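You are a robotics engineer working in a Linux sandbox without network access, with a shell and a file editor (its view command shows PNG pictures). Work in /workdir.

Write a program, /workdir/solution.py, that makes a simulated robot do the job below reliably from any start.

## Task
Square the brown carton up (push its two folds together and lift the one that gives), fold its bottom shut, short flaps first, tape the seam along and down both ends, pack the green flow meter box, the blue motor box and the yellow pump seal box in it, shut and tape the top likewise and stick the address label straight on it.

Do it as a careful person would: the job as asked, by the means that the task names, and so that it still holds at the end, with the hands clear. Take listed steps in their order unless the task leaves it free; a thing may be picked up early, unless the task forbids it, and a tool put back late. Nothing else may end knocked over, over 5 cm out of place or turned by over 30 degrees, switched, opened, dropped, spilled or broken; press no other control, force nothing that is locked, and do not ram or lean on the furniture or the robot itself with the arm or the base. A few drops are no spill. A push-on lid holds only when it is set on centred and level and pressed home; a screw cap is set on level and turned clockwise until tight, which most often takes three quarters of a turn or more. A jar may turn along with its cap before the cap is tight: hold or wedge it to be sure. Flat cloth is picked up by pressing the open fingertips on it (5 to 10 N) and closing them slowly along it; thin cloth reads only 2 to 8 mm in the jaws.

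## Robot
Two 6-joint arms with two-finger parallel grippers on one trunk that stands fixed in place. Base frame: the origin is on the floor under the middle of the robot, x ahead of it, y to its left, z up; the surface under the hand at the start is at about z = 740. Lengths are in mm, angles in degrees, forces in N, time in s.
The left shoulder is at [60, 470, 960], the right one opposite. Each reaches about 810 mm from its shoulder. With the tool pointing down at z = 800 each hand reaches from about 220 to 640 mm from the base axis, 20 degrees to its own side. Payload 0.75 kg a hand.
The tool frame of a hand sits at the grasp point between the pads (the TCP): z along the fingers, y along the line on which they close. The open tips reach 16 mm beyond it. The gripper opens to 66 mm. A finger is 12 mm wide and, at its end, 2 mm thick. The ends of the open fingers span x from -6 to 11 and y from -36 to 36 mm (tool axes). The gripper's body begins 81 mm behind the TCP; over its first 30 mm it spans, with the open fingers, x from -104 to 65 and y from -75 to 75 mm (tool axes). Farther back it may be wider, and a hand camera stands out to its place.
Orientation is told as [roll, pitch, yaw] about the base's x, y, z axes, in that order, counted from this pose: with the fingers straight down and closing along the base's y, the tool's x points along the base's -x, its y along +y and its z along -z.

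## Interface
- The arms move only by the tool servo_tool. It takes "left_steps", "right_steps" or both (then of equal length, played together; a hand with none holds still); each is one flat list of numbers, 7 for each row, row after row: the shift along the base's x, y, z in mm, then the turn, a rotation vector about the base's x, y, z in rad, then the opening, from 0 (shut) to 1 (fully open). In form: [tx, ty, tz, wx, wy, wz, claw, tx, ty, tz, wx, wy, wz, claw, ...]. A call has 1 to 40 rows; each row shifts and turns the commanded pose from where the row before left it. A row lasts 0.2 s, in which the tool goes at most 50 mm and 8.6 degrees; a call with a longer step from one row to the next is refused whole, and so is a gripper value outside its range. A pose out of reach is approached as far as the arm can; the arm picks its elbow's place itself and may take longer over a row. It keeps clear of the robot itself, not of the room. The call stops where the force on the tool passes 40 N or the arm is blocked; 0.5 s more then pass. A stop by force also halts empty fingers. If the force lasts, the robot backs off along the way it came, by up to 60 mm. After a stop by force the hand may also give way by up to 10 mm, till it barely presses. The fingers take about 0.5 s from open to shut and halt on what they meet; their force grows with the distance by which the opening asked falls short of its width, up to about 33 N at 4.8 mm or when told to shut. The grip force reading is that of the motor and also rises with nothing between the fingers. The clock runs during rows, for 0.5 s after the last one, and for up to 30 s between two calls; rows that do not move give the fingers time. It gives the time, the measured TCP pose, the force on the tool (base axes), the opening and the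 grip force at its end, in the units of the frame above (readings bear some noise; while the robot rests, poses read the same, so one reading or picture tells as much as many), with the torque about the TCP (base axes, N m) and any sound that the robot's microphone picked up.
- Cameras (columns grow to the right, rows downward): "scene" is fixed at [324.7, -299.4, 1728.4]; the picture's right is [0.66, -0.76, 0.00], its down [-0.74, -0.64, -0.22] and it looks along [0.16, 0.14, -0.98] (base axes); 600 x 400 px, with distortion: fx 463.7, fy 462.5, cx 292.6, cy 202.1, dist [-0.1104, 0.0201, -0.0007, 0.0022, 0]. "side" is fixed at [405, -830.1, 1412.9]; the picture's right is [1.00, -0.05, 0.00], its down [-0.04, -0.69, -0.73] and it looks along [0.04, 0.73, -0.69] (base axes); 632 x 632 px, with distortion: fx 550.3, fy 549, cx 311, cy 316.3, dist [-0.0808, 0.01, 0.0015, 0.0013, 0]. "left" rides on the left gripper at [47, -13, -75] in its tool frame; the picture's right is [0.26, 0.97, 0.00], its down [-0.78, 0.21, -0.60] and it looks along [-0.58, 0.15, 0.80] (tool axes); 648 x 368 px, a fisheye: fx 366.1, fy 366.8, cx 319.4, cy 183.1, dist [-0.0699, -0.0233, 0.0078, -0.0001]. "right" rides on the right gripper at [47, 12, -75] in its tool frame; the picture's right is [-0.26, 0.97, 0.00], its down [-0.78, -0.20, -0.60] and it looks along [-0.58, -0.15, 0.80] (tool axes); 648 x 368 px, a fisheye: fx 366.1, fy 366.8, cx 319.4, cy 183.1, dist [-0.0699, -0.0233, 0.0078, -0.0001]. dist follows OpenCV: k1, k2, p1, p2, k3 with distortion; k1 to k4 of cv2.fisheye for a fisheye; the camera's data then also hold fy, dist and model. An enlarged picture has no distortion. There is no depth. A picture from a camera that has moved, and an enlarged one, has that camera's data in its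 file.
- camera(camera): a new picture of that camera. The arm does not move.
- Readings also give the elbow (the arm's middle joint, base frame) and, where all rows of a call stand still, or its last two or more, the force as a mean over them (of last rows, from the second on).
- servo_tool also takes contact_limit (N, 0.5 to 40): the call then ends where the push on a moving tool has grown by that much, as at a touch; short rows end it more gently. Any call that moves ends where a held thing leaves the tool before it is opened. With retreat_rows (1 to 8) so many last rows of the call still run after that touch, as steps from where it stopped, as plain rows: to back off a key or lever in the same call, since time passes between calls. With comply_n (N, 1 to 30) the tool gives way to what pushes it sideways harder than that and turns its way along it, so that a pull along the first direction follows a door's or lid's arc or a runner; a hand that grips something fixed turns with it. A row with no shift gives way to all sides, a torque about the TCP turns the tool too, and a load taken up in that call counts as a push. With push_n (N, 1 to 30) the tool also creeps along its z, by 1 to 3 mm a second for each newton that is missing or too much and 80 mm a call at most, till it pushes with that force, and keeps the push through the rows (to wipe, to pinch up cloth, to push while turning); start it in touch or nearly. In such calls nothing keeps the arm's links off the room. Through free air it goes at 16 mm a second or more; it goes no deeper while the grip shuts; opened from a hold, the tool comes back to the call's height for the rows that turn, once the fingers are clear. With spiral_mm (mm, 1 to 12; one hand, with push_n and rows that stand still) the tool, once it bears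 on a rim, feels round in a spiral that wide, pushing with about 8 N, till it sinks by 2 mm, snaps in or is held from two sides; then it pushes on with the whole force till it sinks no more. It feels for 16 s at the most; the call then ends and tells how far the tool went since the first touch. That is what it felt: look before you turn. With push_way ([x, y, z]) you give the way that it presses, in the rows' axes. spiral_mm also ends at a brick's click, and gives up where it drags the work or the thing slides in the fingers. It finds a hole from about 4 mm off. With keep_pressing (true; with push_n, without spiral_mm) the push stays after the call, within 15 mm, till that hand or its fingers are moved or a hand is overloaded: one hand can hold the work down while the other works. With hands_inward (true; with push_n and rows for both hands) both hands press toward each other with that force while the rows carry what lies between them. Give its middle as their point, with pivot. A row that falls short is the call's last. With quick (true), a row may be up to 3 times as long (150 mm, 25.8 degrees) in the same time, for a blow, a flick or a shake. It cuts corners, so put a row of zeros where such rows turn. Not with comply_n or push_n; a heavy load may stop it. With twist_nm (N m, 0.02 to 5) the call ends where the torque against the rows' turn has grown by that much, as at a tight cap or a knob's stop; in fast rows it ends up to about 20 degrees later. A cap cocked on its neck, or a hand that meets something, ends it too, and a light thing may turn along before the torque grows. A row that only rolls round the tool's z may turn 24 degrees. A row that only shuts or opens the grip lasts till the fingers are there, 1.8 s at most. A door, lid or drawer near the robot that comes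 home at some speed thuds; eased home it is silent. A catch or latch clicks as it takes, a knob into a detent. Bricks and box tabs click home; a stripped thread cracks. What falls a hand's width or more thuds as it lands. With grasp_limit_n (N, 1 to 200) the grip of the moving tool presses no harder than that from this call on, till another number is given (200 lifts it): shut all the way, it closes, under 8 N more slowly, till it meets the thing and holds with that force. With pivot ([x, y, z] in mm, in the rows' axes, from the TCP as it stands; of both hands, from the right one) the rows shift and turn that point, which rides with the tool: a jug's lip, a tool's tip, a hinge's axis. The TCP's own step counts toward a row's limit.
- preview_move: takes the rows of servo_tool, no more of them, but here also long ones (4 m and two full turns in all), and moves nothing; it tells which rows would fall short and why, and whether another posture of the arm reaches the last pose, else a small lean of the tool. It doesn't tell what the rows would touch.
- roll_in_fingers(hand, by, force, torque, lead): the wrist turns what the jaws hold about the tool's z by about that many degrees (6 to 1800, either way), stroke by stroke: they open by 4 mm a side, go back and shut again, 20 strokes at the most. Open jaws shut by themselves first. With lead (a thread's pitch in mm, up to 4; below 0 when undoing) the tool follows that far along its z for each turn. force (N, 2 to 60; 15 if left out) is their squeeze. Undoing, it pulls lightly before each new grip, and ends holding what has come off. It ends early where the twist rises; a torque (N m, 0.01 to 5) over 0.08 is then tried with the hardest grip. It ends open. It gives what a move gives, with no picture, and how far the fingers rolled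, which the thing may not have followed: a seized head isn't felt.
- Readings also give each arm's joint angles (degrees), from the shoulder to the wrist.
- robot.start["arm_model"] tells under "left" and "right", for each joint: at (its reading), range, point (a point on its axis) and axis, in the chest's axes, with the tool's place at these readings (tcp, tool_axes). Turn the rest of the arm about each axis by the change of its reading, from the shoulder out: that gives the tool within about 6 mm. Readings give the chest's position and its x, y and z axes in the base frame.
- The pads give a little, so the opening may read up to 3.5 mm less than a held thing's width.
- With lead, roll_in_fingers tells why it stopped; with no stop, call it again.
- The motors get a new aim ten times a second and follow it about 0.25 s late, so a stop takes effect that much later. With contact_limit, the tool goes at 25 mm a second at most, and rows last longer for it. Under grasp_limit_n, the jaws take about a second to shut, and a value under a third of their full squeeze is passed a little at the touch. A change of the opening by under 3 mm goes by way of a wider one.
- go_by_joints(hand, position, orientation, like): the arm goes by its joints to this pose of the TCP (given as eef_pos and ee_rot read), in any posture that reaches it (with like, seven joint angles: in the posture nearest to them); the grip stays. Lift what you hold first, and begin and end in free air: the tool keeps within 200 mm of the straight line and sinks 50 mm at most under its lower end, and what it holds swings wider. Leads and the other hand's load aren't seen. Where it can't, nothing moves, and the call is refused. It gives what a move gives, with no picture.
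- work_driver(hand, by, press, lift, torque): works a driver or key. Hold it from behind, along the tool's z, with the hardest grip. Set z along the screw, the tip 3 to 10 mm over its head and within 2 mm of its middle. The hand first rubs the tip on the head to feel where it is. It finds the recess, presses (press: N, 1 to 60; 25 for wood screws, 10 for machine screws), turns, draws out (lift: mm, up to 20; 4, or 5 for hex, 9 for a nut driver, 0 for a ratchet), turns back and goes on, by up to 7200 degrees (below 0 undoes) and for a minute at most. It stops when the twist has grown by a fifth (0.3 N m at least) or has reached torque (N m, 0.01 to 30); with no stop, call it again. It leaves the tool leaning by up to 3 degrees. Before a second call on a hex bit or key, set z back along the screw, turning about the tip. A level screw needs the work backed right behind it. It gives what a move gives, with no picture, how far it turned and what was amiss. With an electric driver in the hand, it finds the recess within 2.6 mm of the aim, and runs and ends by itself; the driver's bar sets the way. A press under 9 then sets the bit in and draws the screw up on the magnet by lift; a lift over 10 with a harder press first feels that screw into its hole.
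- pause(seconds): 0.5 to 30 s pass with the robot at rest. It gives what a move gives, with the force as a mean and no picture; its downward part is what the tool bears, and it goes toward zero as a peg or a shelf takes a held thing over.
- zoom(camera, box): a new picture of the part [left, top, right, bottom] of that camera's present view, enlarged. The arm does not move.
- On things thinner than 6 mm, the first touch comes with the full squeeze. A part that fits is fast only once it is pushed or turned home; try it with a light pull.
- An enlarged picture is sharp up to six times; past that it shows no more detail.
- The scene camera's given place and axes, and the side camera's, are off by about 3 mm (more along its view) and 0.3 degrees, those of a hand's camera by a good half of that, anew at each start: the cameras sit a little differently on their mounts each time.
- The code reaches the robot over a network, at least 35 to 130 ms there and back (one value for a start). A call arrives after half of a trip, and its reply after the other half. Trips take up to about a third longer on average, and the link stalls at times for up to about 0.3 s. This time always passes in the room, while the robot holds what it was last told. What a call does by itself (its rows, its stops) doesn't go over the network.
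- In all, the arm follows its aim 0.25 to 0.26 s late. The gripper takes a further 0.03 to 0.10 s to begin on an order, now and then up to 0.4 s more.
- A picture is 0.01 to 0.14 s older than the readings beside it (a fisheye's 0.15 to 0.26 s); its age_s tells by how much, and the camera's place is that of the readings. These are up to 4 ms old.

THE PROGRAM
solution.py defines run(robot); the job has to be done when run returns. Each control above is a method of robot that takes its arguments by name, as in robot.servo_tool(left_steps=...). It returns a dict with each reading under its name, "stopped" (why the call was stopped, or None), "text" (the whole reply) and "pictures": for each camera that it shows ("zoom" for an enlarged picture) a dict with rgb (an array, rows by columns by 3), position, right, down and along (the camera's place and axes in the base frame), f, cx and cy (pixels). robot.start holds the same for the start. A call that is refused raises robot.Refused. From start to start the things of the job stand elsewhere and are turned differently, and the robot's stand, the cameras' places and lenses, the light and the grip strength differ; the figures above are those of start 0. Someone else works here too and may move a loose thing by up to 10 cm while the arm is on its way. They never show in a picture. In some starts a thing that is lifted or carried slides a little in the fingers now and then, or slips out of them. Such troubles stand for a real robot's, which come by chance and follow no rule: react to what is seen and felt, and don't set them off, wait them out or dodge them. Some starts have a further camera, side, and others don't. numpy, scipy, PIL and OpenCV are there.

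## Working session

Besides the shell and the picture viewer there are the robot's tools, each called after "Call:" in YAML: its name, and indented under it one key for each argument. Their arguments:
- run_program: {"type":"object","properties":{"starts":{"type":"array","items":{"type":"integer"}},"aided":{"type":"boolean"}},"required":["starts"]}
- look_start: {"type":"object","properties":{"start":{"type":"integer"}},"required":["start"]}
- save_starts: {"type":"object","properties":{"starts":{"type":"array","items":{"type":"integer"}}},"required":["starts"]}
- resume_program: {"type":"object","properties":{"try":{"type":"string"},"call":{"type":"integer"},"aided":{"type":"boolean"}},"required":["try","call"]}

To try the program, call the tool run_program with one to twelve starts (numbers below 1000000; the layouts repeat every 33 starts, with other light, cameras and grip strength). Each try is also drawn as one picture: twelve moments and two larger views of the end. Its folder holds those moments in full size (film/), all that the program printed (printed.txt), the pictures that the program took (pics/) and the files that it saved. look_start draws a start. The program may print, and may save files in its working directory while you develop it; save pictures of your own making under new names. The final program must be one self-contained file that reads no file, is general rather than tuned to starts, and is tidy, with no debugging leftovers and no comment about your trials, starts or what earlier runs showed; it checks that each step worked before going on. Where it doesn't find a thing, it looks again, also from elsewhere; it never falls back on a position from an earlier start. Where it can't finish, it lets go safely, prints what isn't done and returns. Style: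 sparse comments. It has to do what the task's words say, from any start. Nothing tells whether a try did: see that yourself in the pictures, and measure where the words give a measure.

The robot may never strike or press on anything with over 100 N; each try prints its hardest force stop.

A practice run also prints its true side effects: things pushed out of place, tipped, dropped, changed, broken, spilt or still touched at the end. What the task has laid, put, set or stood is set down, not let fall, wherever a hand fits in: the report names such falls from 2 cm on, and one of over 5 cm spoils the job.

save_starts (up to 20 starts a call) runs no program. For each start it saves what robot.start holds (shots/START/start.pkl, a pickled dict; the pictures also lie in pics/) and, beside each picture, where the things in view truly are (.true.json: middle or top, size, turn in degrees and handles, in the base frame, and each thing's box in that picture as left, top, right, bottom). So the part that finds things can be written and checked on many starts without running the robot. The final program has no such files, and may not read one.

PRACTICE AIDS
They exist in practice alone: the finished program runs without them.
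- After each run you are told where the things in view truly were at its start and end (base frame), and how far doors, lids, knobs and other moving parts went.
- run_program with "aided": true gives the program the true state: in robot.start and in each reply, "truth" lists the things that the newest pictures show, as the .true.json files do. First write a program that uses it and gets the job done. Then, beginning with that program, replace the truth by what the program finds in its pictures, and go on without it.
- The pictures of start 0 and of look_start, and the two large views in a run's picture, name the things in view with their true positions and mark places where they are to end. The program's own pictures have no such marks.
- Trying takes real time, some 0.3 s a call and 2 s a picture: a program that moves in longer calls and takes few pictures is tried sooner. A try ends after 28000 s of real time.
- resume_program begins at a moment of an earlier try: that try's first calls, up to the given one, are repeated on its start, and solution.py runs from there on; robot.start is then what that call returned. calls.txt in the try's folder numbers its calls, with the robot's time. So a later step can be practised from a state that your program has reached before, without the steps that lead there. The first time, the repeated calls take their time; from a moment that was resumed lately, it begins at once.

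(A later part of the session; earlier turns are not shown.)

View /workdir/v/a.png

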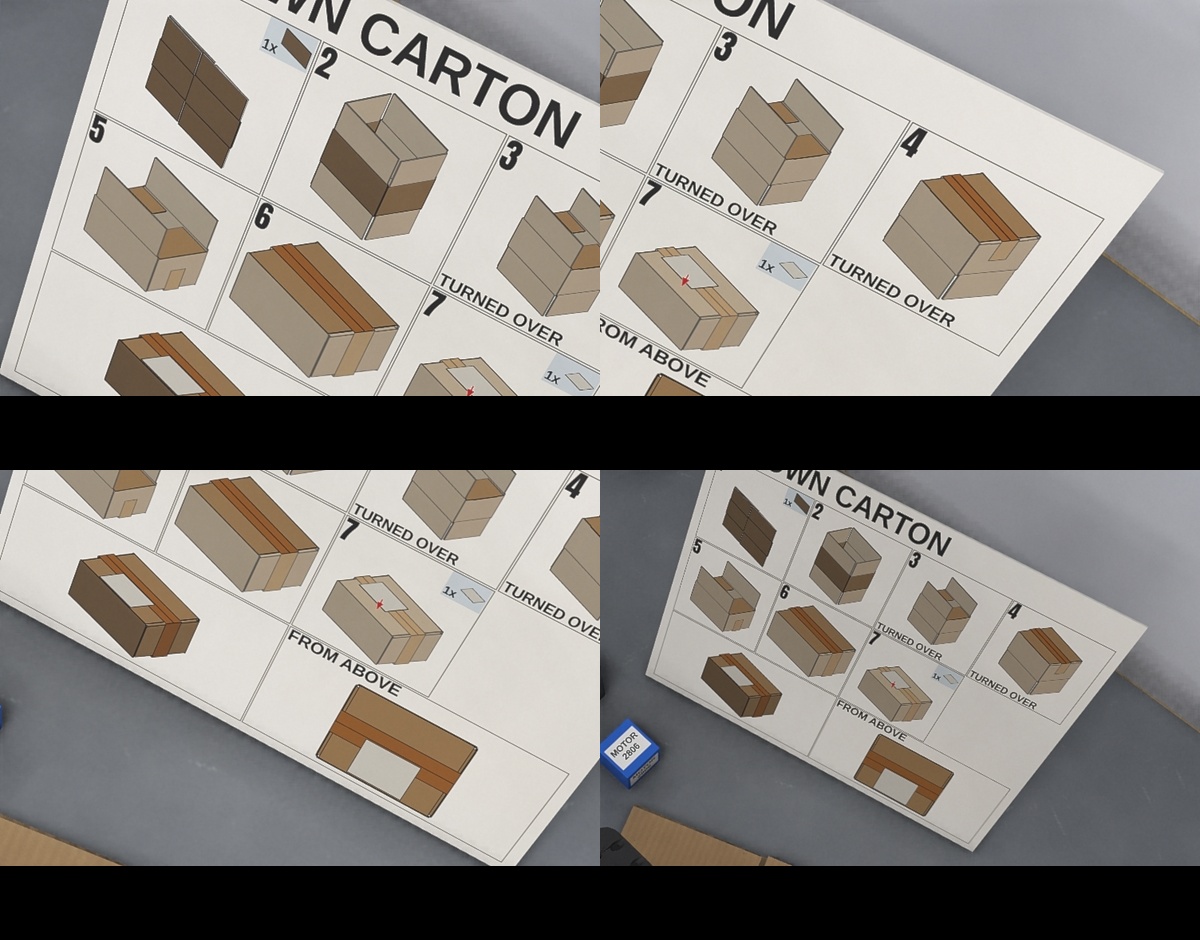

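View /workdir/v/b.png

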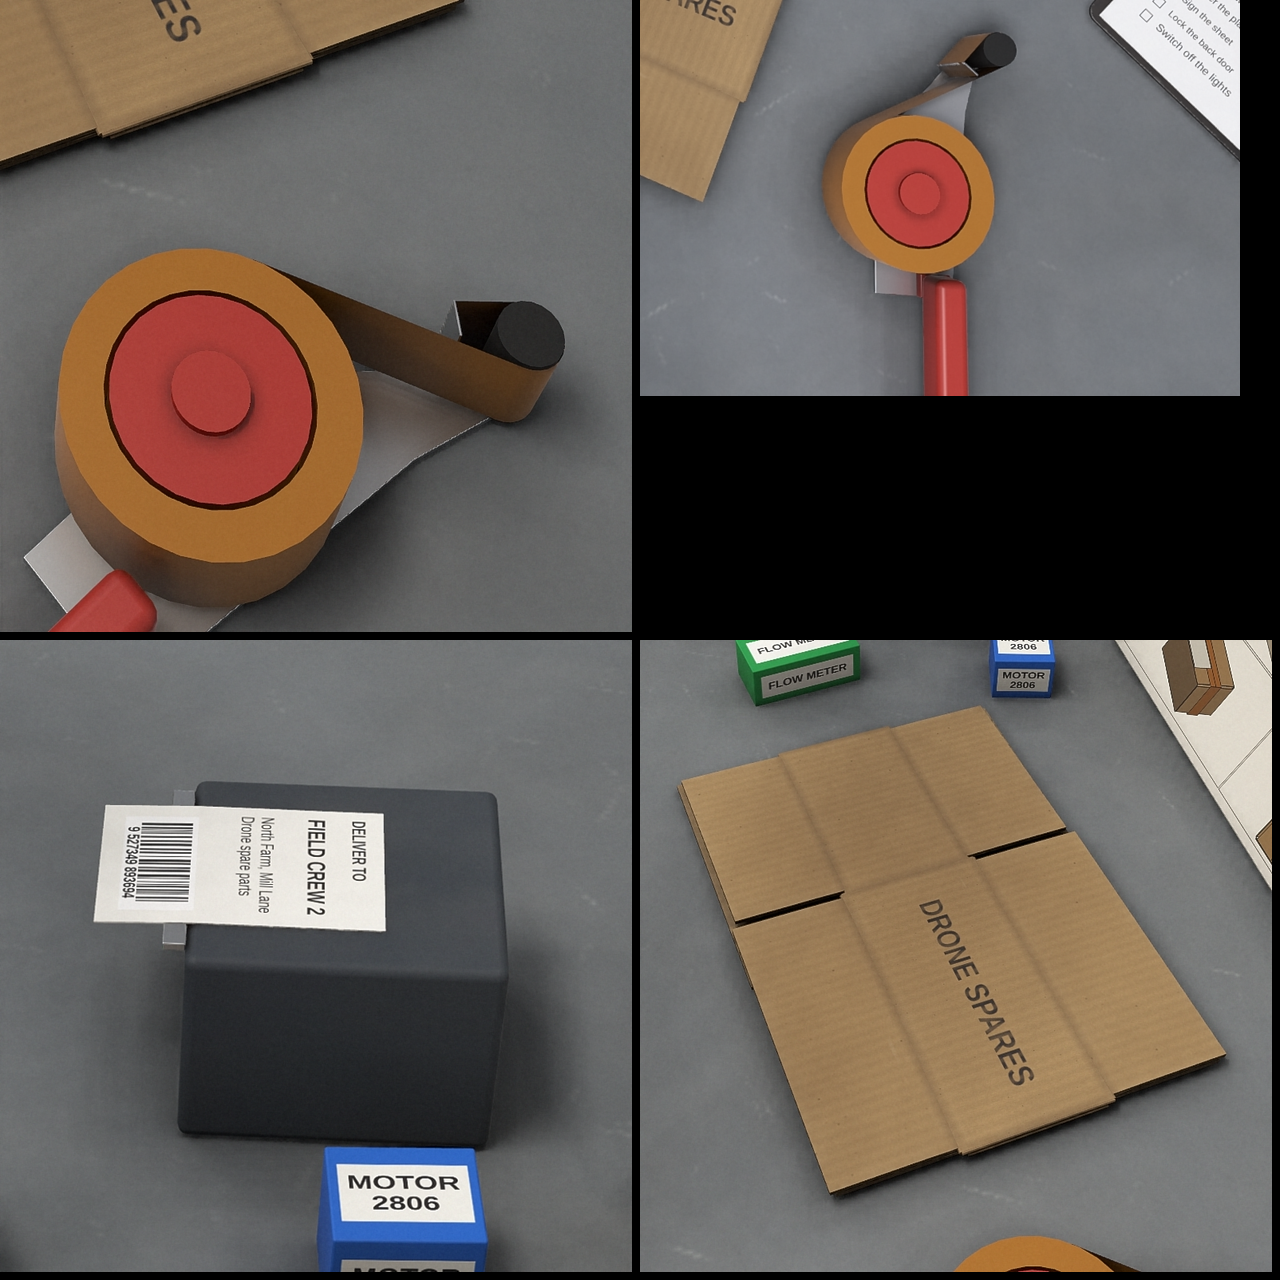

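View /workdir/runs/003_start0/film.png

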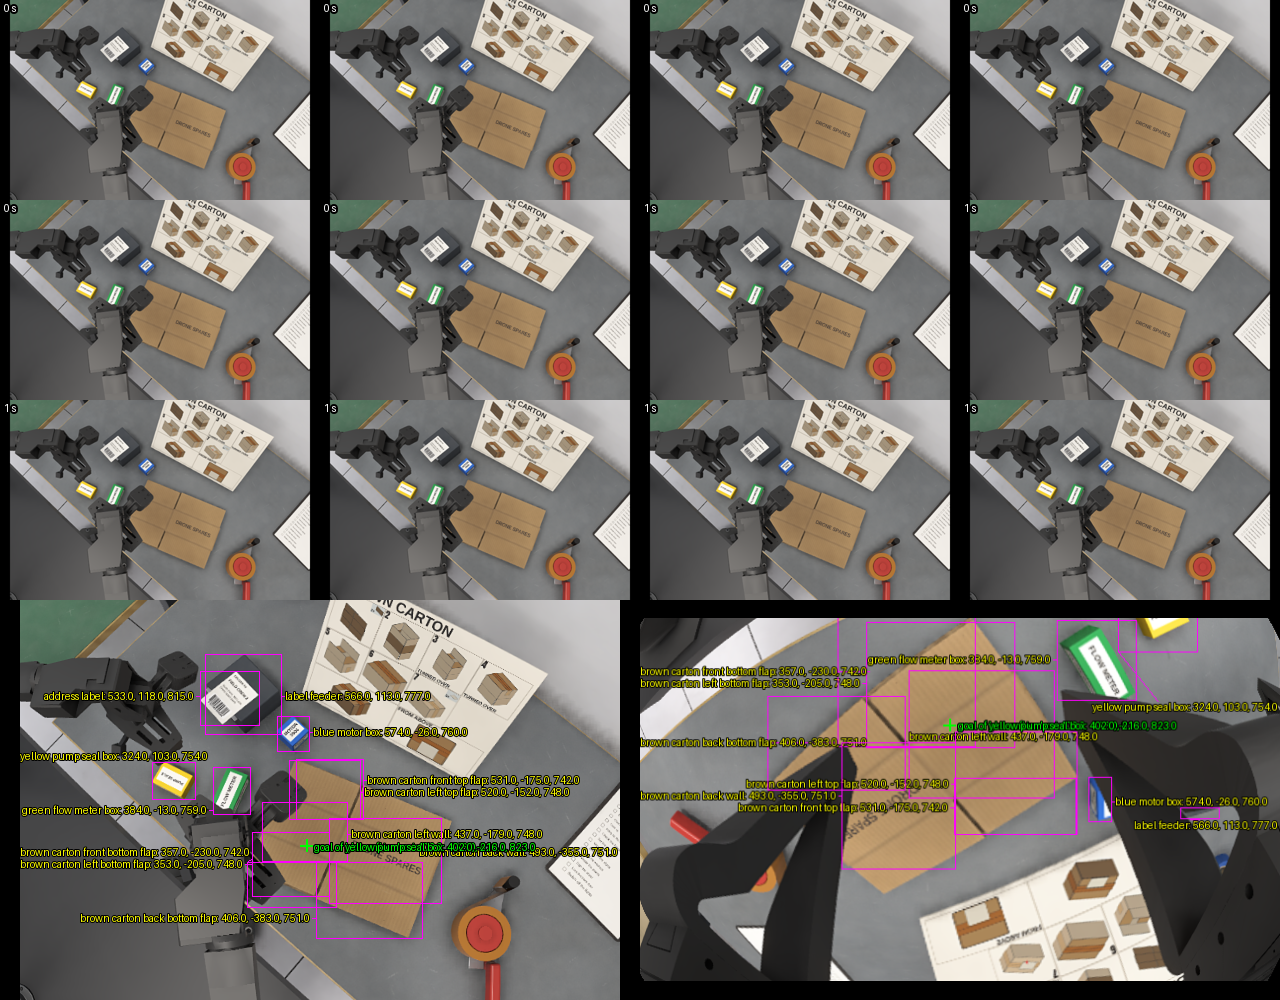

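```bash
cd /workdir; cat > tab.py <<'E'
import json,glob,pickle,numpy as np
names={}
for s in range(33):
    T={}
    for f in glob.glob(f'shots/{s}/pics/*.true.json'):
        for t in json.load(open(f))['things']:
            T[t['name']]=t; names[t['name']]=t
    d=pickle.load(open(f'shots/{s}/start.pkl','rb'))
    def g(n):
        t=T.get(n)
        if not t: return '-'
        return '%d %d y%d'%(*t['centre'][:2],t['yaw'])
    print(s,'|C',g('brown carton'),'|G',g('green flow meter box'),'|B',g('blue motor box'),'|Y',g('yellow pump seal box'),'|F',g('label feeder'),'|T',g('red tape gun'),T['blue motor box']['foot_top_z'][0] if 'blue motor box' in T else '', list(d['pictures']).count('side'))
for n in names:
    if 'flap' not in n and 'wall' not in n: print(names[n])
print(list(names))
E
python3 tab.py; python3 -c "import mujoco" ; pip list 2>/dev/null | head -40
```

```text
0 |C 444 -203 y-72 |G 384 -13 y19 |B 574 -26 y-4 |Y 324 103 y104 |F 566 113 y-97 |T - 740.0 1
1 |C 402 -171 y-79 |G 396 104 y21 |B 530 -28 y134 |Y 386 12 y-7 |F 585 96 y-104 |T 415 -589 y13 740.0 1
2 |C 437 -243 y-11 |G 439 201 y-140 |B 463 -39 y143 |Y 316 -53 y-109 |F 599 123 y-72 |T - 740.0 1
3 |C 455 -151 y-90 |G 321 191 y165 |B 414 177 y81 |Y 555 5 y-178 |F 551 160 y-90 |T - 740.0 1
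4 |C 456 -287 y-15 |G 508 71 y48 |B 325 -64 y-100 |Y 478 -76 y104 |F - |T - 740.0 1
5 |C 380 -180 y-90 |G 337 102 y-162 |B 365 189 y-115 |Y 535 -29 y-147 |F 501 110 y-90 |T 399 -616 y10 740.0 1
6 |C 480 -130 y-90 |G 340 173 y74 |B 580 19 y104 |Y 415 55 y104 |F 601 160 y-90 |T - 740.0 1
7 |C 436 -91 y-94 |G 415 381 y-19 |B 327 108 y116 |Y 454 123 y158 |F 591 279 y-70 |T - 740.0 1
8 |C - |G 316 23 y63 |B 381 128 y26 |Y 478 30 y-9 |F 529 159 y-105 |T - 740.0 1
9 |C 480 -195 y-57 |G 349 56 y-45 |B 308 -64 y152 |Y 331 191 y12 |F 567 113 y-66 |T - 740.0 1
10 |C 490 -147 y-118 |G 374 102 y-159 |B 404 195 y21 |Y 513 39 y66 |F 576 174 y-105 |T - 740.0 1
11 |C 390 -139 y-92 |G 351 129 y-3 |B 428 18 y27 |Y 437 229 y64 |F 591 165 y-115 |T - 740.0 1
12 |C 420 -49 y-69 |G 399 323 y-173 |B 318 185 y26 |Y 613 98 y-163 |F 625 235 y-73 |T - 740.0 1
13 |C 440 -105 y-63 |G 478 271 y38 |B 335 105 y118 |Y 474 127 y-67 |F - |T - 740.0 1
14 |C 412 -243 y-103 |G 513 12 y-108 |B 300 191 y94 |Y 389 -31 y-178 |F 636 -32 y-94 |T - 740.0 1
15 |C 363 -131 y-57 |G 354 85 y124 |B 422 251 y169 |Y 480 46 y-27 |F - |T - 740.0 1
16 |C 501 -217 y-101 |G 382 229 y31 |B 415 3 y-127 |Y 579 0 y169 |F - |T 464 -561 y12 740.0 1
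17 |C - |G 545 35 y-25 |B 398 41 y-32 |Y 352 162 y123 |F 521 188 y-124 |T - 740.0 1
18 |C 415 -244 y-11 |G 300 142 y100 |B 345 -1 y77 |Y 574 -47 y-103 |F 506 143 y-112 |T - 740.0 1
19 |C 383 -273 y-79 |G 441 19 y75 |B 298 -30 y-116 |Y 539 -86 y55 |F 571 48 y-88 |T 464 -634 y4 740.0 1
20 |C 442 -60 y-100 |G 382 138 y157 |B 358 354 y-173 |Y 541 172 y107 |F - |T - 740.0 1
21 |C 430 -253 y-91 |G 434 37 y101 |B 407 -85 y-107 |Y 347 156 y25 |F 551 60 y-90 |T 449 -666 y10 740.0 1
22 |C 418 -206 y-100 |G 411 22 y73 |B 305 -1 y-160 |Y 542 -51 y175 |F 575 97 y-76 |T - 740.0 1
23 |C 393 -111 y-83 |G 318 151 y-5 |B 423 85 y-162 |Y 320 236 y99 |F 556 123 y-110 |T - 740.0 1
24 |C 380 -180 y-90 |G 257 166 y-153 |B 294 71 y-159 |Y 395 -20 y-178 |F 501 110 y-90 |T - 740.0 1
25 |C 376 -157 y-77 |G 379 141 y-65 |B 563 34 y-119 |Y 354 21 y100 |F 565 180 y-74 |T - 740.0 1
26 |C 430 -230 y-90 |G 353 140 y-15 |B 436 23 y88 |Y 551 -66 y142 |F 551 60 y-90 |T - 740.0 1
27 |C 480 -80 y-90 |G 431 215 y76 |B 554 81 y123 |Y 335 253 y-42 |F 601 210 y-90 |T - 740.0 1
28 |C 424 -253 y-86 |G 329 229 y-111 |B 482 251 y46 |Y 381 -27 y68 |F 621 82 y-70 |T - 740.0 1
29 |C - |G 426 156 y1 |B 285 38 y-84 |Y 425 -5 y64 |F 551 110 y-90 |T 449 -616 y10 740.0 1
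30 |C 355 -148 y-71 |G 335 170 y-22 |B 521 -41 y164 |Y 401 66 y147 |F 607 128 y-50 |T - 740.0 1
31 |C 445 -141 y-84 |G 311 266 y-154 |B 448 182 y10 |Y 467 49 y-78 |F - |T - 740.0 1
32 |C 493 -133 y-94 |G 468 182 y-173 |B 317 164 y177 |Y 475 89 y172 |F 601 160 y-90 |T - 740.0 1
{'name': 'brown carton', 'centre': [493.0, -133.0, 742.0], 'size': [210.0, 101.0, 4.0], 'yaw': -94.0, 'tilt': 0, 'foot_top_z': [740.0, 743.0]}
{'name': 'green flow meter box', 'centre': [468.0, 182.0, 759.0], 'size': [95.0, 48.0, 38.0], 'yaw': -173.0, 'tilt': 0, 'foot_top_z': [740.0, 778.0], 'box': [293, 94, 358, 196]}
{'name': 'brown carton inside', 'top': [448.0, -130.0, 823.0], 'size': [198.0, 148.0], 'yaw': -94.0}
{'name': 'blue motor box', 'centre': [317.0, 164.0, 760.0], 'size': [50.0, 50.0, 40.0], 'yaw': 177.0, 'tilt': 0, 'foot_top_z': [740.0, 780.0], 'box': [313, -37, 397, 39]}
{'name': 'yellow pump seal box', 'centre': [475.0, 89.0, 754.0], 'size': [75.0, 52.0, 28.0], 'yaw': 172.0, 'tilt': 0, 'foot_top_z': [740.0, 768.0], 'box': [196, 85, 269, 175]}
{'name': 'address label', 'centre': [568.0, 160.0, 815.0], 'size': [76.0, 100.0, 0.0], 'yaw': -90.0, 'tilt': 0, 'foot_top_z': [814.0, 816.0], 'box': [236, 209, 328, 285]}
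{'name': 'label feeder', 'centre': [601.0, 160.0, 777.0], 'size': [120.0, 118.0, 75.0], 'yaw': -90.0, 'tilt': 0, 'foot_top_z': [740.0, 815.0], 'box': [215, 186, 339, 304]}
{'name': 'red tape gun', 'centre': [449.0, -616.0, 769.0], 'size': [307.0, 125.0, 58.0], 'yaw': 10.0, 'tilt': 0, 'foot_top_z': [740.0, 798.0], 'handles': [[360.0, -649.0, 769.0]], 'box': [-44, 71, -17, 114]}
{'name': 'torn diaphragm', 'centre': [420.0, 810.0, 748.0], 'size': [50.0, 50.0, 17.0], 'yaw': -90.0, 'tilt': 0, 'foot_top_z': [740.0, 757.0], 'box': [454, 68, 496, 112]}
{'name': 'carton leaflet', 'centre': [829.0, -260.0, 873.0], 'size': [420.0, 193.0, 265.0], 'yaw': -90.0, 'tilt': 0, 'foot_top_z': [740.0, 1005.0], 'box': [16, 214, 225, 422]}
['brown carton', 'green flow meter box', 'brown carton inside', 'blue motor box', 'yellow pump seal box', 'address label', 'label feeder', 'brown carton left bottom flap', 'brown carton front bottom flap', 'brown carton left wall', 'brown carton left top flap', 'brown carton back bottom flap', 'brown carton front top flap', 'brown carton back wall', 'brown carton right bottom flap', 'brown carton right wall', 'brown carton back top flap', 'red tape gun', 'torn diaphragm', 'brown carton right top flap', 'carton leaflet']
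```

View /workdir/v/scene2.png

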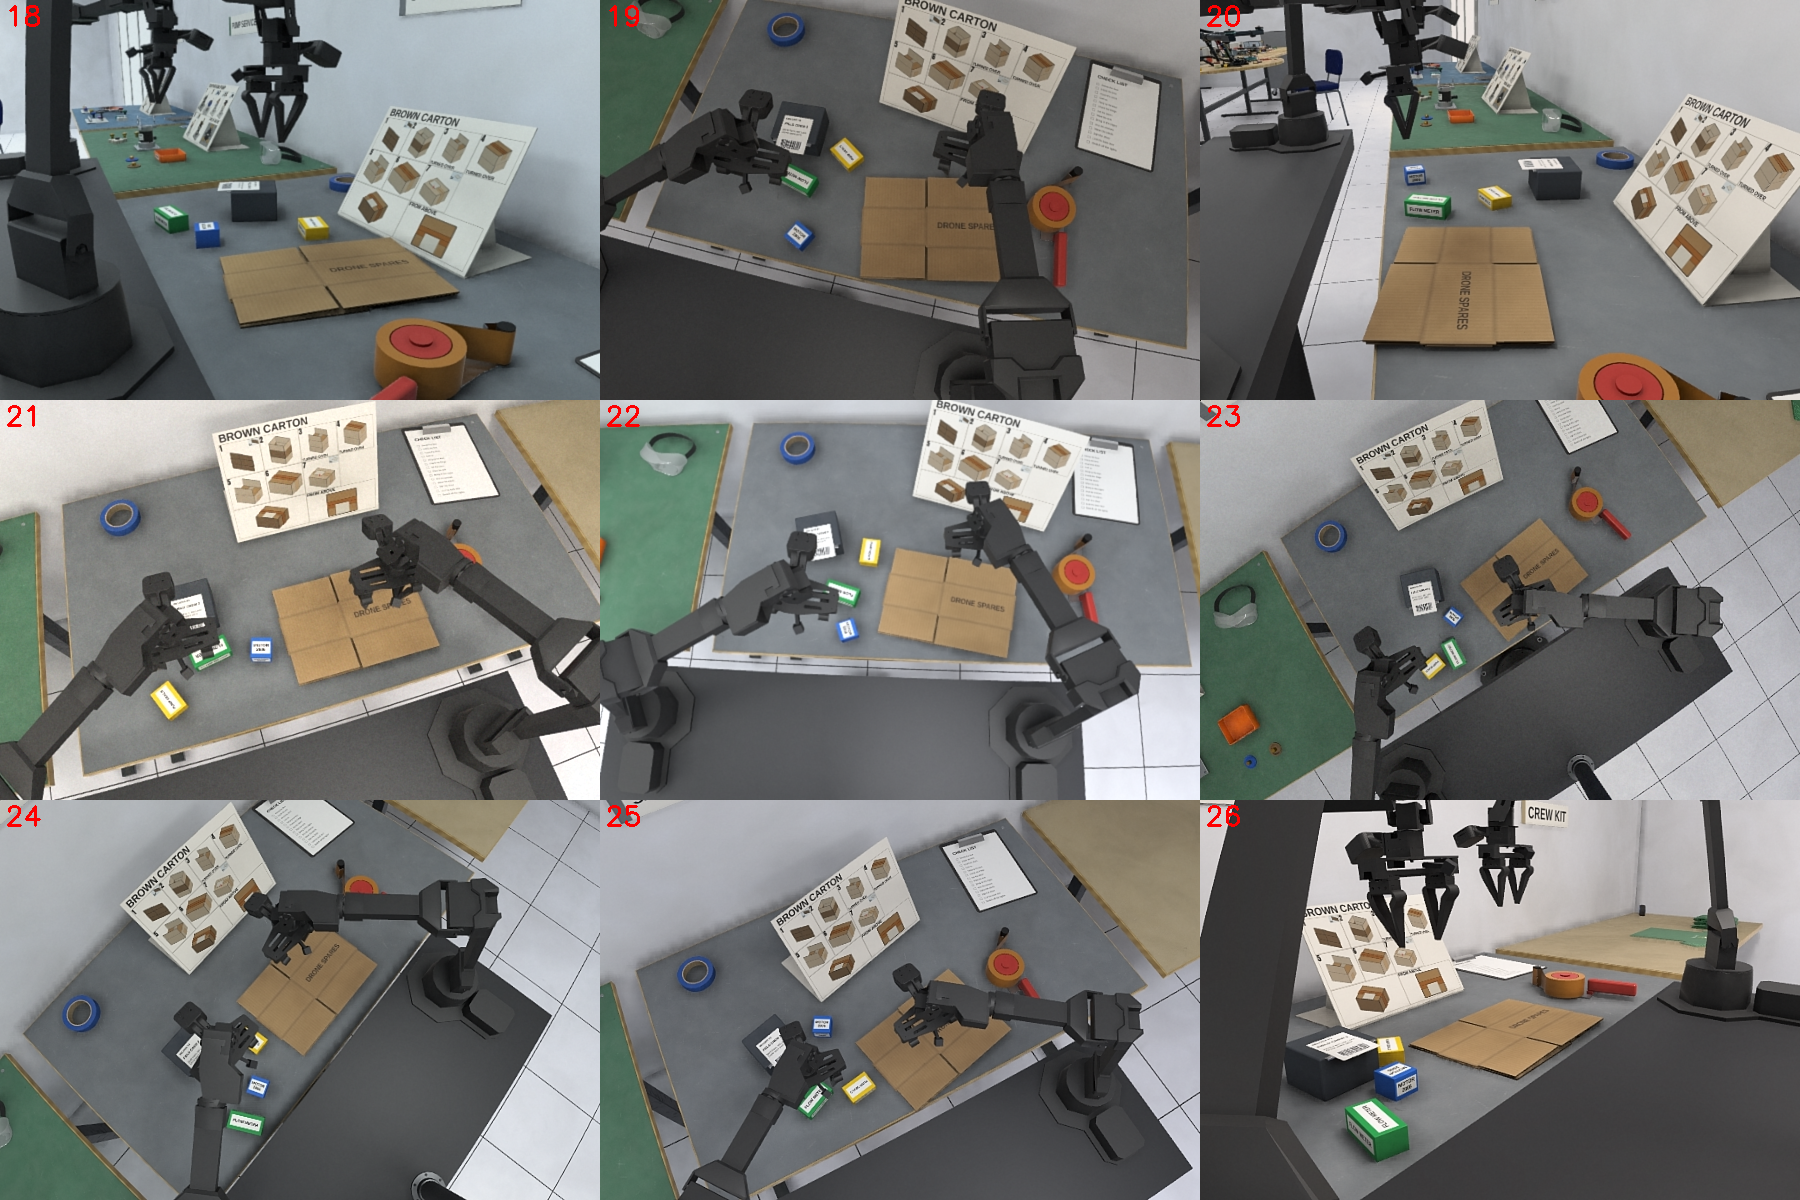

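```bash
cd /workdir; python3 -c "
import importlib
for m in ['mujoco','matplotlib','skimage','sklearn','torch','numba','trimesh']:
    try: print(m, importlib.import_module(m).__version__)
    except Exception as e: print(m,'no')
"; python3 --version; which gcc g++ ffmpeg
cat > solution.py <<'E'
import numpy as np, time, os
def run(robot):
    print(os.getcwd())
    t=time.time()
    r=robot.servo_tool(left_steps=[0,0,10,0,0,0,1]*5)
    print(time.time()-t, r['text'], list(r), list(r.get('pictures',{})))
    t=time.time()
    r=robot.servo_tool(left_steps=[0,0,-5,0,0,0,1]*10+[0,0,5,0,0,0,1]*10+[0,0,-5,0,0,0,1]*10+[0,0,5,0,0,0,1]*10)
    print(time.time()-t, r['t'], list(r.get('pictures',{})))
    t=time.time()
    r=robot.camera(camera='left')
    print(time.time()-t, r['text'], list(r), list(r.get('pictures',{})))
    r=robot.preview_move(left_steps=[0,-600,0,0,0,0,1])
    print(r)
    t=time.time()
    r=robot.pause(seconds=5)
    print(time.time()-t, r['t'])
    try:
        import sys; print(sys.path); print(os.listdir('.')); print(os.listdir('/workdir'))
    except Exception as e: print(e)
E
```

```text
mujoco 3.10.0
matplotlib no
skimage no
sklearn no
torch no
numba no
trimesh no
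Python 3.13.15which: no gcc in (/usr/local/sbin:/usr/local/bin:/usr/sbin:/usr/bin:/sbin:/bin)
which: no g++ in (/usr/local/sbin:/usr/local/bin:/usr/sbin:/usr/bin:/sbin:/bin)
which: no ffmpeg in (/usr/local/sbin:/usr/local/bin:/usr/sbin:/usr/bin:/sbin:/bin)
```

Call:
run_program:
  starts: [0]

```text
start 0: the program ran to its end; ended at 16 s after 5 calls; force stops 0; side effects: none; picture: runs/004_start0/film.png
truly, at the start (base frame, mm): brown carton middle [444.0, -203.0, 742.0], turned -72.0 degrees; green flow meter box middle [384.0, -13.0, 759.0], turned 19.0 degrees; brown carton inside top [402.0, -216.0, 823.0], turned -72.0 degrees; blue motor box middle [574.0, -26.0, 760.0], turned -4.0 degrees; yellow pump seal box middle [324.0, 103.0, 754.0], turned 104.0 degrees; address label middle [533.0, 118.0, 815.0], turned -97.0 degrees; label feeder middle [566.0, 113.0, 777.0], turned -97.0 degrees; brown carton left bottom flap middle [353.0, -205.0, 748.0], turned to 0.0 degrees (shut 90.0, open 0.0); brown carton front bottom flap middle [357.0, -230.0, 742.0], turned to 0.0 degrees (shut 90.0, open 0.0); brown carton left wall middle [437.0, -179.0, 748.0], turned to 2.0 degrees (shut 90.0, open 0.0); brown carton left top flap middle [520.0, -152.0, 748.0], turned to 0.0 degrees (shut 90.0, open 0.0); brown carton back bottom flap middle [406.0, -383.0, 751.0], turned to 0.0 degrees (shut 90.0, open 0.0); brown carton front top flap middle [531.0, -175.0, 742.0], turned to 0.0 degrees (shut 90.0, open 0.0); brown carton back wall middle [493.0, -355.0, 751.0], turned to 178.0 degrees (shut 90.0, open 0.0); brown carton right bottom flap middle [417.0, -405.0, 745.0], turned to -0.0 degrees (shut 90.0, open 0.0); brown carton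 right wall middle [500.0, -379.0, 745.0], turned to 2.0 degrees (shut 90.0, open 0.0)
truly, at the end (base frame, mm): brown carton middle [444.0, -203.0, 742.0], turned -72.0 degrees; green flow meter box middle [384.0, -13.0, 759.0], turned 19.0 degrees; brown carton inside top [402.0, -216.0, 823.0], turned -72.0 degrees; blue motor box middle [574.0, -26.0, 760.0], turned -4.0 degrees; yellow pump seal box middle [324.0, 103.0, 754.0], turned 104.0 degrees; address label middle [533.0, 118.0, 815.0], turned -97.0 degrees; brown carton left bottom flap middle [353.0, -205.0, 748.0], turned to 0.0 degrees (shut 90.0, open 0.0); brown carton front bottom flap middle [357.0, -230.0, 742.0], turned to 0.0 degrees (shut 90.0, open 0.0); brown carton left wall middle [437.0, -179.0, 748.0], turned to 2.0 degrees (shut 90.0, open 0.0); label feeder middle [566.0, 113.0, 777.0], turned -97.0 degrees; brown carton left top flap middle [520.0, -152.0, 748.0], turned to 0.0 degrees (shut 90.0, open 0.0); brown carton back bottom flap middle [406.0, -383.0, 751.0], turned to 0.0 degrees (shut 90.0, open 0.0); brown carton front top flap middle [531.0, -175.0, 742.0], turned to 0.0 degrees (shut 90.0, open 0.0); brown carton back wall middle [493.0, -355.0, 751.0], turned to 178.0 degrees (shut 90.0, open 0.0); brown carton right bottom flap middle [417.0, -405.0, 745.0], turned to -0.0 degrees (shut 90.0, open 0.0); brown carton right wall middle [500.0, -379.0, 745.0], turned to 2.0 degrees (shut 90.0, open 0.0)
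truly, parts that move: brown carton left bottom flap turns from 90 (shut) to 0 (open) degrees: 0 at the start, 0 to 0 on the way, 0 at the end; brown carton front bottom flap turns from 90 (shut) to 0 (open) degrees: 0 at the start, 0 to 0 on the way, 0 at the end; brown carton left wall turns from 90 (shut) to 0 (open) degrees: 2 at the start, 2 to 2 on the way, 2 at the end; brown carton left top flap turns from 90 (shut) to 0 (open) degrees: 0 at the start, 0 to 0 on the way, 0 at the end; brown carton back bottom flap turns from 90 (shut) to 0 (open) degrees: 0 at the start, 0 to 0 on the way, 0 at the end; brown carton front top flap turns from 90 (shut) to 0 (open) degrees: 0 at the start, 0 to 0 on the way, 0 at the end; brown carton back wall turns from 90 (shut) to 0 (open) degrees: 178 at the start, 178 to 178 on the way, 178 at the end; brown carton right bottom flap turns from 90 (shut) to 0 (open) degrees: -0 at the start, -0 to -0 on the way, -0 at the end
/workdir/runs/004_start0
1.2710156440734863 t: 1.6
left_eef_pos: [347.0, 61.7, 1060.1]
left_ee_rot: [0.9, 0.7, -0.3]
left_force: [-11.8, 16.7, -8.6]
left_ft_torque: [-0.08, -0.03, 0.0]
left_width: 66.0
left_finger_force: 0.0
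left_joint angles: [54.9, 33.2, 0.0, 41.1, 0.1, 106.9, 54.5]
left_elbow: [182.9, 295.2, 1179.1]
right_eef_pos: [305.6, -179.7, 1078.6]
right_ee_rot: [-1.1, 0.7, 0.2]
right_force: [-0.7, -1.3, -1.1]
right_ft_torque: [0.14, -0.01, 0.06]
right_width: 66.0
right_finger_force: 0.2
right_joint angles: [49.9, 5.0, 0.0, 80.3, -0.1, 96.0, 49.6]
right_elbow: [115.0, -404.9, 1253.9]
left joints allow a turn about the tool's z of: [230.0, -120.0]
chest position: [-0.1, 0.0, 960.0]
chest axes: [[1.0, 0.0, 0.0], [0.0, 1.0, 0.0], [0.0, 0.0, 1.0]] ['stopped', 'text', 't', 'left_eef_pos', 'left_ee_rot', 'left_force', 'left_ft_torque', 'left_width', 'left_finger_force', 'left_joint angles', 'left_elbow', 'right_eef_pos', 'right_ee_rot', 'right_force', 'right_ft_torque', 'right_width', 'right_finger_force', 'right_joint angles', 'right_elbow', "left joints allow a turn about the tool's z of", 'chest position', 'chest axes', 'pictures'] []
8.482145547866821 10.2 []
2.341001272201538 taken ['stopped', 'text', 'taken', 'pictures'] ['left']
{'stopped': None, 'text': 'left hand would fall short: row 1 (row 1: the arm is stretched; short by 575.0 mm and 0.0 degrees; no clear posture reaches the last pose from here)', 'left hand would fall short': 'row 1 (row 1: the arm is stretched; short by 575.0 mm and 0.0 degrees; no clear posture reaches the last pose from here)', 'pictures': {}}
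4.57676100730896 15.8
['.link', 'solution.py', 'printed.txt', 'pics']
['shots', 'solution.py', 'v', 'tab.py', 'pics', 'start0', 'runs']
```

```bash
cd /workdir
cat > lib.py <<'E'
import numpy as np, cv2, json, pickle, os, time
from scipy.spatial.transform import Rotation as Rot
A=np.array
R0=np.diag([-1.,1,-1])
def unit(v): v=A(v,float); return v/np.linalg.norm(v)
def rot(axis,deg): return Rot.from_rotvec(unit(axis)*np.radians(deg)).as_matrix()
X,Y,Z=np.eye(3)
def rpy2R(r): return Rot.from_euler('xyz',r,degrees=True).as_matrix()@R0
def R2rpy(R): return Rot.from_matrix(R@R0.T).as_euler('xyz',degrees=True)
def rv(R): return Rot.from_matrix(R).as_rotvec()
def frame(z,y):
    z=unit(z); y=unit(A(y,float)-z*np.dot(y,z)); return np.column_stack([np.cross(y,z),y,z])
def down(yaw=0,tilt=0,roll=0):
    "tool down, leaning by tilt so that the tip points toward heading yaw; roll about the tool's own axis (as seen from above)"
    return rot(Z,yaw)@rot(Y,-tilt)@rot(Z,roll)@R0
SH={'left':A([60.,470,960]),'right':A([60.,-470,960])}
L1,OFF,L2,L3=305.9,11.31,300.,199.7
def ik(h,p,R):
    "list of (q0,q1,q3,q4,q5,q6), right-handed about z-up waist"
    w=A(p)-L3*R[:,2]-SH[h]
    a=np.degrees(np.arctan2(w[1],w[0])); r=np.hypot(w[0],w[1]); d=np.linalg.norm(w)
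    if d>L1+L2-.5: return []
    el=np.degrees(np.arctan2(r,w[2]))
    b=np.degrees(np.arccos(np.clip((L1*L1+d*d-L2*L2)/(2*L1*d),-1,1))); c=np.degrees(np.arccos(np.clip((L2*L2+d*d-L1*L1)/(2*L2*d),-1,1)))
    q1=el-b-OFF; fa=el+c; q3=fa-q1
    F=rot(Z,a)@rot(Y,fa)
    e=Rot.from_matrix(F.T@R).as_euler('ZYZ',degrees=True)
    s=1 if h=='right' else -1
    w180=lambda x:(x+180)%360-180
    return [A([s*a,q1,q3,s*e[0],e[1],s*e[2]]),A([s*a,q1,q3,s*w180(e[0]+180),-e[1],s*w180(e[2]+180)])]
def fk(h,q):
    s=1 if h=='right' else -1
    B=rot(Z,s*q[0]); e=SH[h]+B@rot(Y,q[1]+OFF)@Z*L1
    F=B@rot(Y,q[1]+q[2]); w=e+F@Z*L2
    R=F@rot(Z,s*q[3])@rot(Y,q[4])@rot(Z,s*q[5])
    return w+R@Z*L3,R,e,w
class Bot:
    def __init__(s,robot):
        s.r=robot; s.last=robot.start; s.n=0
        if 'left_eef_pos' not in s.last: s.last=robot.pause(seconds=.5)
        s.cmd={h:s.pose(h) for h in SH}
        s.grip={h:(1. if s.last[h+'_width']>64 else 0.) for h in SH}
    def pose(s,h): return A(s.last[h+'_eef_pos'],float),rpy2R(s.last[h+'_ee_rot'])
    def q(s,h): return np.delete(A(s.last[h+'_joint angles']),2)
    def show(s,h,tag=''):
        L=s.last; p,R=s.pose(h); c=s.cmd[h]
        print(f"{tag} t{L['t']} {h[0]} p{np.round(p,1)} err{np.round(p-c[0],1)} rerr{np.round(np.degrees(rv(R@c[1].T)),1)} F{L[h+'_force']} w{L[h+'_width']} q{np.round(s.q(h))}",L['stopped'] or '')
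    def rows(s,h,way,n_list):
        p,R=s.cmd[h]; g=s.grip[h]; out=[]
        for (p1,R1,g1),n in zip(way,n_list):
            dp=(A(p1,float)-p)/n; dw=rv(R1@R.T)/n
            out+=[[*dp,*dw,g1]]*n; p,R=A(p1,float),R1
        return out
    def path(s,ways,v=150,w=35,**kw):
        "ways: {hand:[(p,R,g),...]} of equal length; None keeps"
        W={}
        for h,way in ways.items():
            p,R=s.cmd[h]; g=s.grip[h]; W[h]=[]
            for e in way:
                e=tuple(e)+(None,)*(3-len(e))
                p=p if e[0] is None else A(e[0],float); R=R if e[1] is None else e[1]; g=g if e[2] is None else e[2]
                W[h].append((p,R,g))
        N=[]
        for i in range(len(next(iter(W.values())))):
            n=1
            for h in W:
                a=W[h][i-1] if i else s.cmd[h]; b=W[h][i]
                n=max(n,np.linalg.norm(b[0]-a[0])/(v*.2),np.degrees(np.linalg.norm(rv(b[1]@a[1].T)))/(w*.2))
            N.append(int(np.ceil(n-1e-6)))
        rows={h:s.rows(h,W[h],N) for h in W}
        for k in range(0,sum(N),40):
            s.last=s.r.servo_tool(**{h+'_steps':[float(x) for r in rows[h][k:k+40] for x in r] for h in W},**kw)
            if s.last['stopped']:
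                print('STOP',s.last['stopped'])
                for h in W: s.cmd[h]=s.pose(h); s.grip[h]=rows[h][k][6]
                return False
        for h in W: s.cmd[h]=W[h][-1][:2]; s.grip[h]=W[h][-1][2]
        return True
    def go(s,h,p=None,R=None,g=None,**kw): return s.path({h:[(p,R,g)]},**kw)
    def by(s,h,d,**kw): return s.go(h,s.cmd[h][0]+A(d,float),**kw)
    def cam(s,c,name=None):
        r=s.r.camera(camera=c); s.pic_reply=r; P=r['pictures'][c]
        if name: save(P,name)
        return P
    def zoom(s,c,box,name=None):
        r=s.r.zoom(camera=c,box=[int(b) for b in box]); s.pic_reply=r; P=r['pictures']['zoom']
        if name: save(P,name)
        return P
    def zoom_at(s,c,p,rad,name=None):
        C=s.cams[c]; u=project(C,A([p],float))[0]; k=rad*C['f']/np.linalg.norm(A(p)-C['position']); H,W=C['rgb'].shape[:2]
        return s.zoom(c,[max(0,u[0]-k*W/H),max(0,u[1]-k),min(W,u[0]+k*W/H),min(H,u[1]+k)],name)
def save(P,name):
    cv2.imwrite(name+'.png',P['rgb'][:,:,::-1]); pickle.dump(P,open(name+'.pkl','wb'))
def camR(C): return A([C['right'],C['down'],C['along']],float)
def project(C,P):
    q=(A(P,float)-C['position'])@camR(C).T
    x,y=q[...,0]/q[...,2],q[...,1]/q[...,2]; m=C.get('model')
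    if m=='fisheye':
        r=np.hypot(q[...,0],q[...,1])+1e-9; t=np.arctan2(r,q[...,2]); k=C['dist']; t2=t*t
        td=t*(1+t2*(k[0]+t2*(k[1]+t2*(k[2]+t2*k[3])))); x,y=q[...,0]/r*td,q[...,1]/r*td
    elif m=='radial':
        k1,k2,p1,p2,k3=C['dist']; r2=x*x+y*y; d=1+r2*(k1+r2*(k2+r2*k3))
        x,y=x*d+2*p1*x*y+p2*(r2+2*x*x),y*d+p1*(r2+2*y*y)+2*p2*x*y
    return np.stack([C['cx']+C['f']*x,C['cy']+C.get('fy',C['f'])*y],-1)
def rays(C,uv):
    uv=A(uv,float).reshape(-1,1,2); K=A([[C['f'],0,C['cx']],[0,C.get('fy',C['f']),C['cy']],[0,0,1.]]); m=C.get('model')
    if m=='fisheye': n=cv2.fisheye.undistortPoints(uv,K,A(C['dist'],float))
    else: n=cv2.undistortPoints(uv,K,A(C['dist'],float) if m else None)
    n=n.reshape(-1,2); d=np.c_[n,np.ones(len(n))]@camR(C); return d/np.linalg.norm(d,axis=1)[:,None]
def onz(C,uv,z):
    d=rays(C,uv); return C['position']+d*((z-C['position'][2])/d[:,2])[:,None]
def start_of(n): return pickle.load(open(f'/workdir/shots/{n}/start.pkl','rb'))
def sheet(files,out,cols=3,w=640,h=None):
    ims=[]
    for f in files:
        i=cv2.imread(f) if isinstance(f,str) else f
        s=w/i.shape[1] if h is None else min(w/i.shape[1],h/i.shape[0]); i=cv2.resize(i,None,fx=s,fy=s,interpolation=cv2.INTER_AREA)
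        if isinstance(f,str): cv2.putText(i,os.path.basename(f)[:-4],(4,16),0,.5,(0,0,255),1)
        ims.append(i)
    rows=[]
    for k in range(0,len(ims),cols):
        r=ims[k:k+cols]; H=max(i.shape[0] for i in r); o=np.zeros((H,w*cols,3),np.uint8)
        for j,i in enumerate(r): o[:i.shape[0],j*w:j*w+min(w,i.shape[1])]=i[:,:w]
        rows.append(o)
    cv2.imwrite(out,np.vstack(rows))
np.set_printoptions(suppress=True,precision=2,linewidth=200)
E
cat > sh.py <<'E'
#!/usr/bin/env python3
"sh.py [run] pattern [cols] [w]: contact sheet of a run's saved pictures -> v/s.png"
import sys,glob,os
from lib import sheet
a=sys.argv[1:]
runs=sorted(glob.glob('/workdir/runs/*'))
run=runs[-1]
if a[0].isdigit(): run=[r for r in runs if os.path.basename(r).startswith(a[0].zfill(3))][0]; a=a[1:]
fs=[f for p in a[0].split(',') for f in sorted(glob.glob(run+'/'+p+'.png'))]
cols=int(a[1]) if len(a)>1 else 3; w=int(a[2]) if len(a)>2 else 500
sheet(fs,'/workdir/v/s.png',cols,w,w); print(run,len(fs))
E
python3 -c "
from lib import *
for n in (0,5,9):
  d=start_of(n)
  for h in SH:
    print(ik(h,A(d[h+'_eef_pos']),rpy2R(d[h+'_ee_rot']))[0], d[h+'_joint angles'], fk(h,np.delete(d[h+'_joint angles'],2))[0]-d[h+'_eef_pos'])
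"
cat > solution.py <<'E'
import sys; sys.path.insert(0,'/workdir')
from lib import *
def run(robot):
    b=Bot(robot); b.cams=robot.start['pictures']
    h='right'
    b.show(h)
    for d in ([0,0,-100],[0,0,0],[0,0,0],[50,0,0],[-50,0,0],[0,-100,0],[0,100,0],[0,0,3],[0,0,3],[0,0,3],[0,0,-3],[0,0,-3],[0,0,-3]):
        b.by(h,d); b.show(h,str(d))
    b.go(h,[380,-200,980],down(0)); b.show(h)
    b.zoom_at('scene',[449,-666,770],170,'a0')
    b.zoom_at('scene',[580,-690,770],70,'a1')
    b.zoom_at('side',[580,-690,770],70,'a2')
    b.go(h,[470,-660,900],down(10)); b.show(h); b.cam(h,'a3')
    b.go(h,[560,-600,860],down(-70)); b.show(h); b.cam(h,'a4')
    b.go(h,[590,-600,820],down(-80,0)); b.show(h); b.cam(h,'a5')
    b.go(h,[360,-600,860],down(-70)); b.show(h); b.cam(h,'a6')
    print([t for t in b.pic_reply['truth'] if 'gun' in t['name']])
E
```

```text
[54.91 30.78 55.09  0.07 95.41 54.51] [54.9, 30.9, 0.0, 54.9, 0.1, 95.5, 54.5] [ 0.22 -0.32 -0.1 ]
[49.84  4.94 80.36 -0.05 95.84 49.63] [49.9, 5.0, 0.0, 80.3, 0.0, 95.9, 49.6] [-0.37  0.42 -0.09]
[52.77 20.92 75.86 -0.05 84.44 52.57] [52.8, 21.0, 0.0, 75.7, 0.0, 84.6, 52.5] [-0.24 -0.35  0.19]
[26.03  6.77 95.76 -0.01 78.58 25.82] [26.0, 6.9, 0.0, 95.6, 0.0, 78.7, 25.7] [ 0.41  0.07 -0.01]
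[61.62 24.58 58.92  0.04 97.9  61.51] [61.6, 24.6, 0.0, 58.8, 0.1, 97.9, 61.5] [ 0.12 -0.35  0.39]
[40.73  7.97 85.74 -0.01 87.36 40.53] [40.7, 8.1, 0.0, 85.6, 0.0, 87.4, 40.5] [ 0.53  0.21 -0.21]
```

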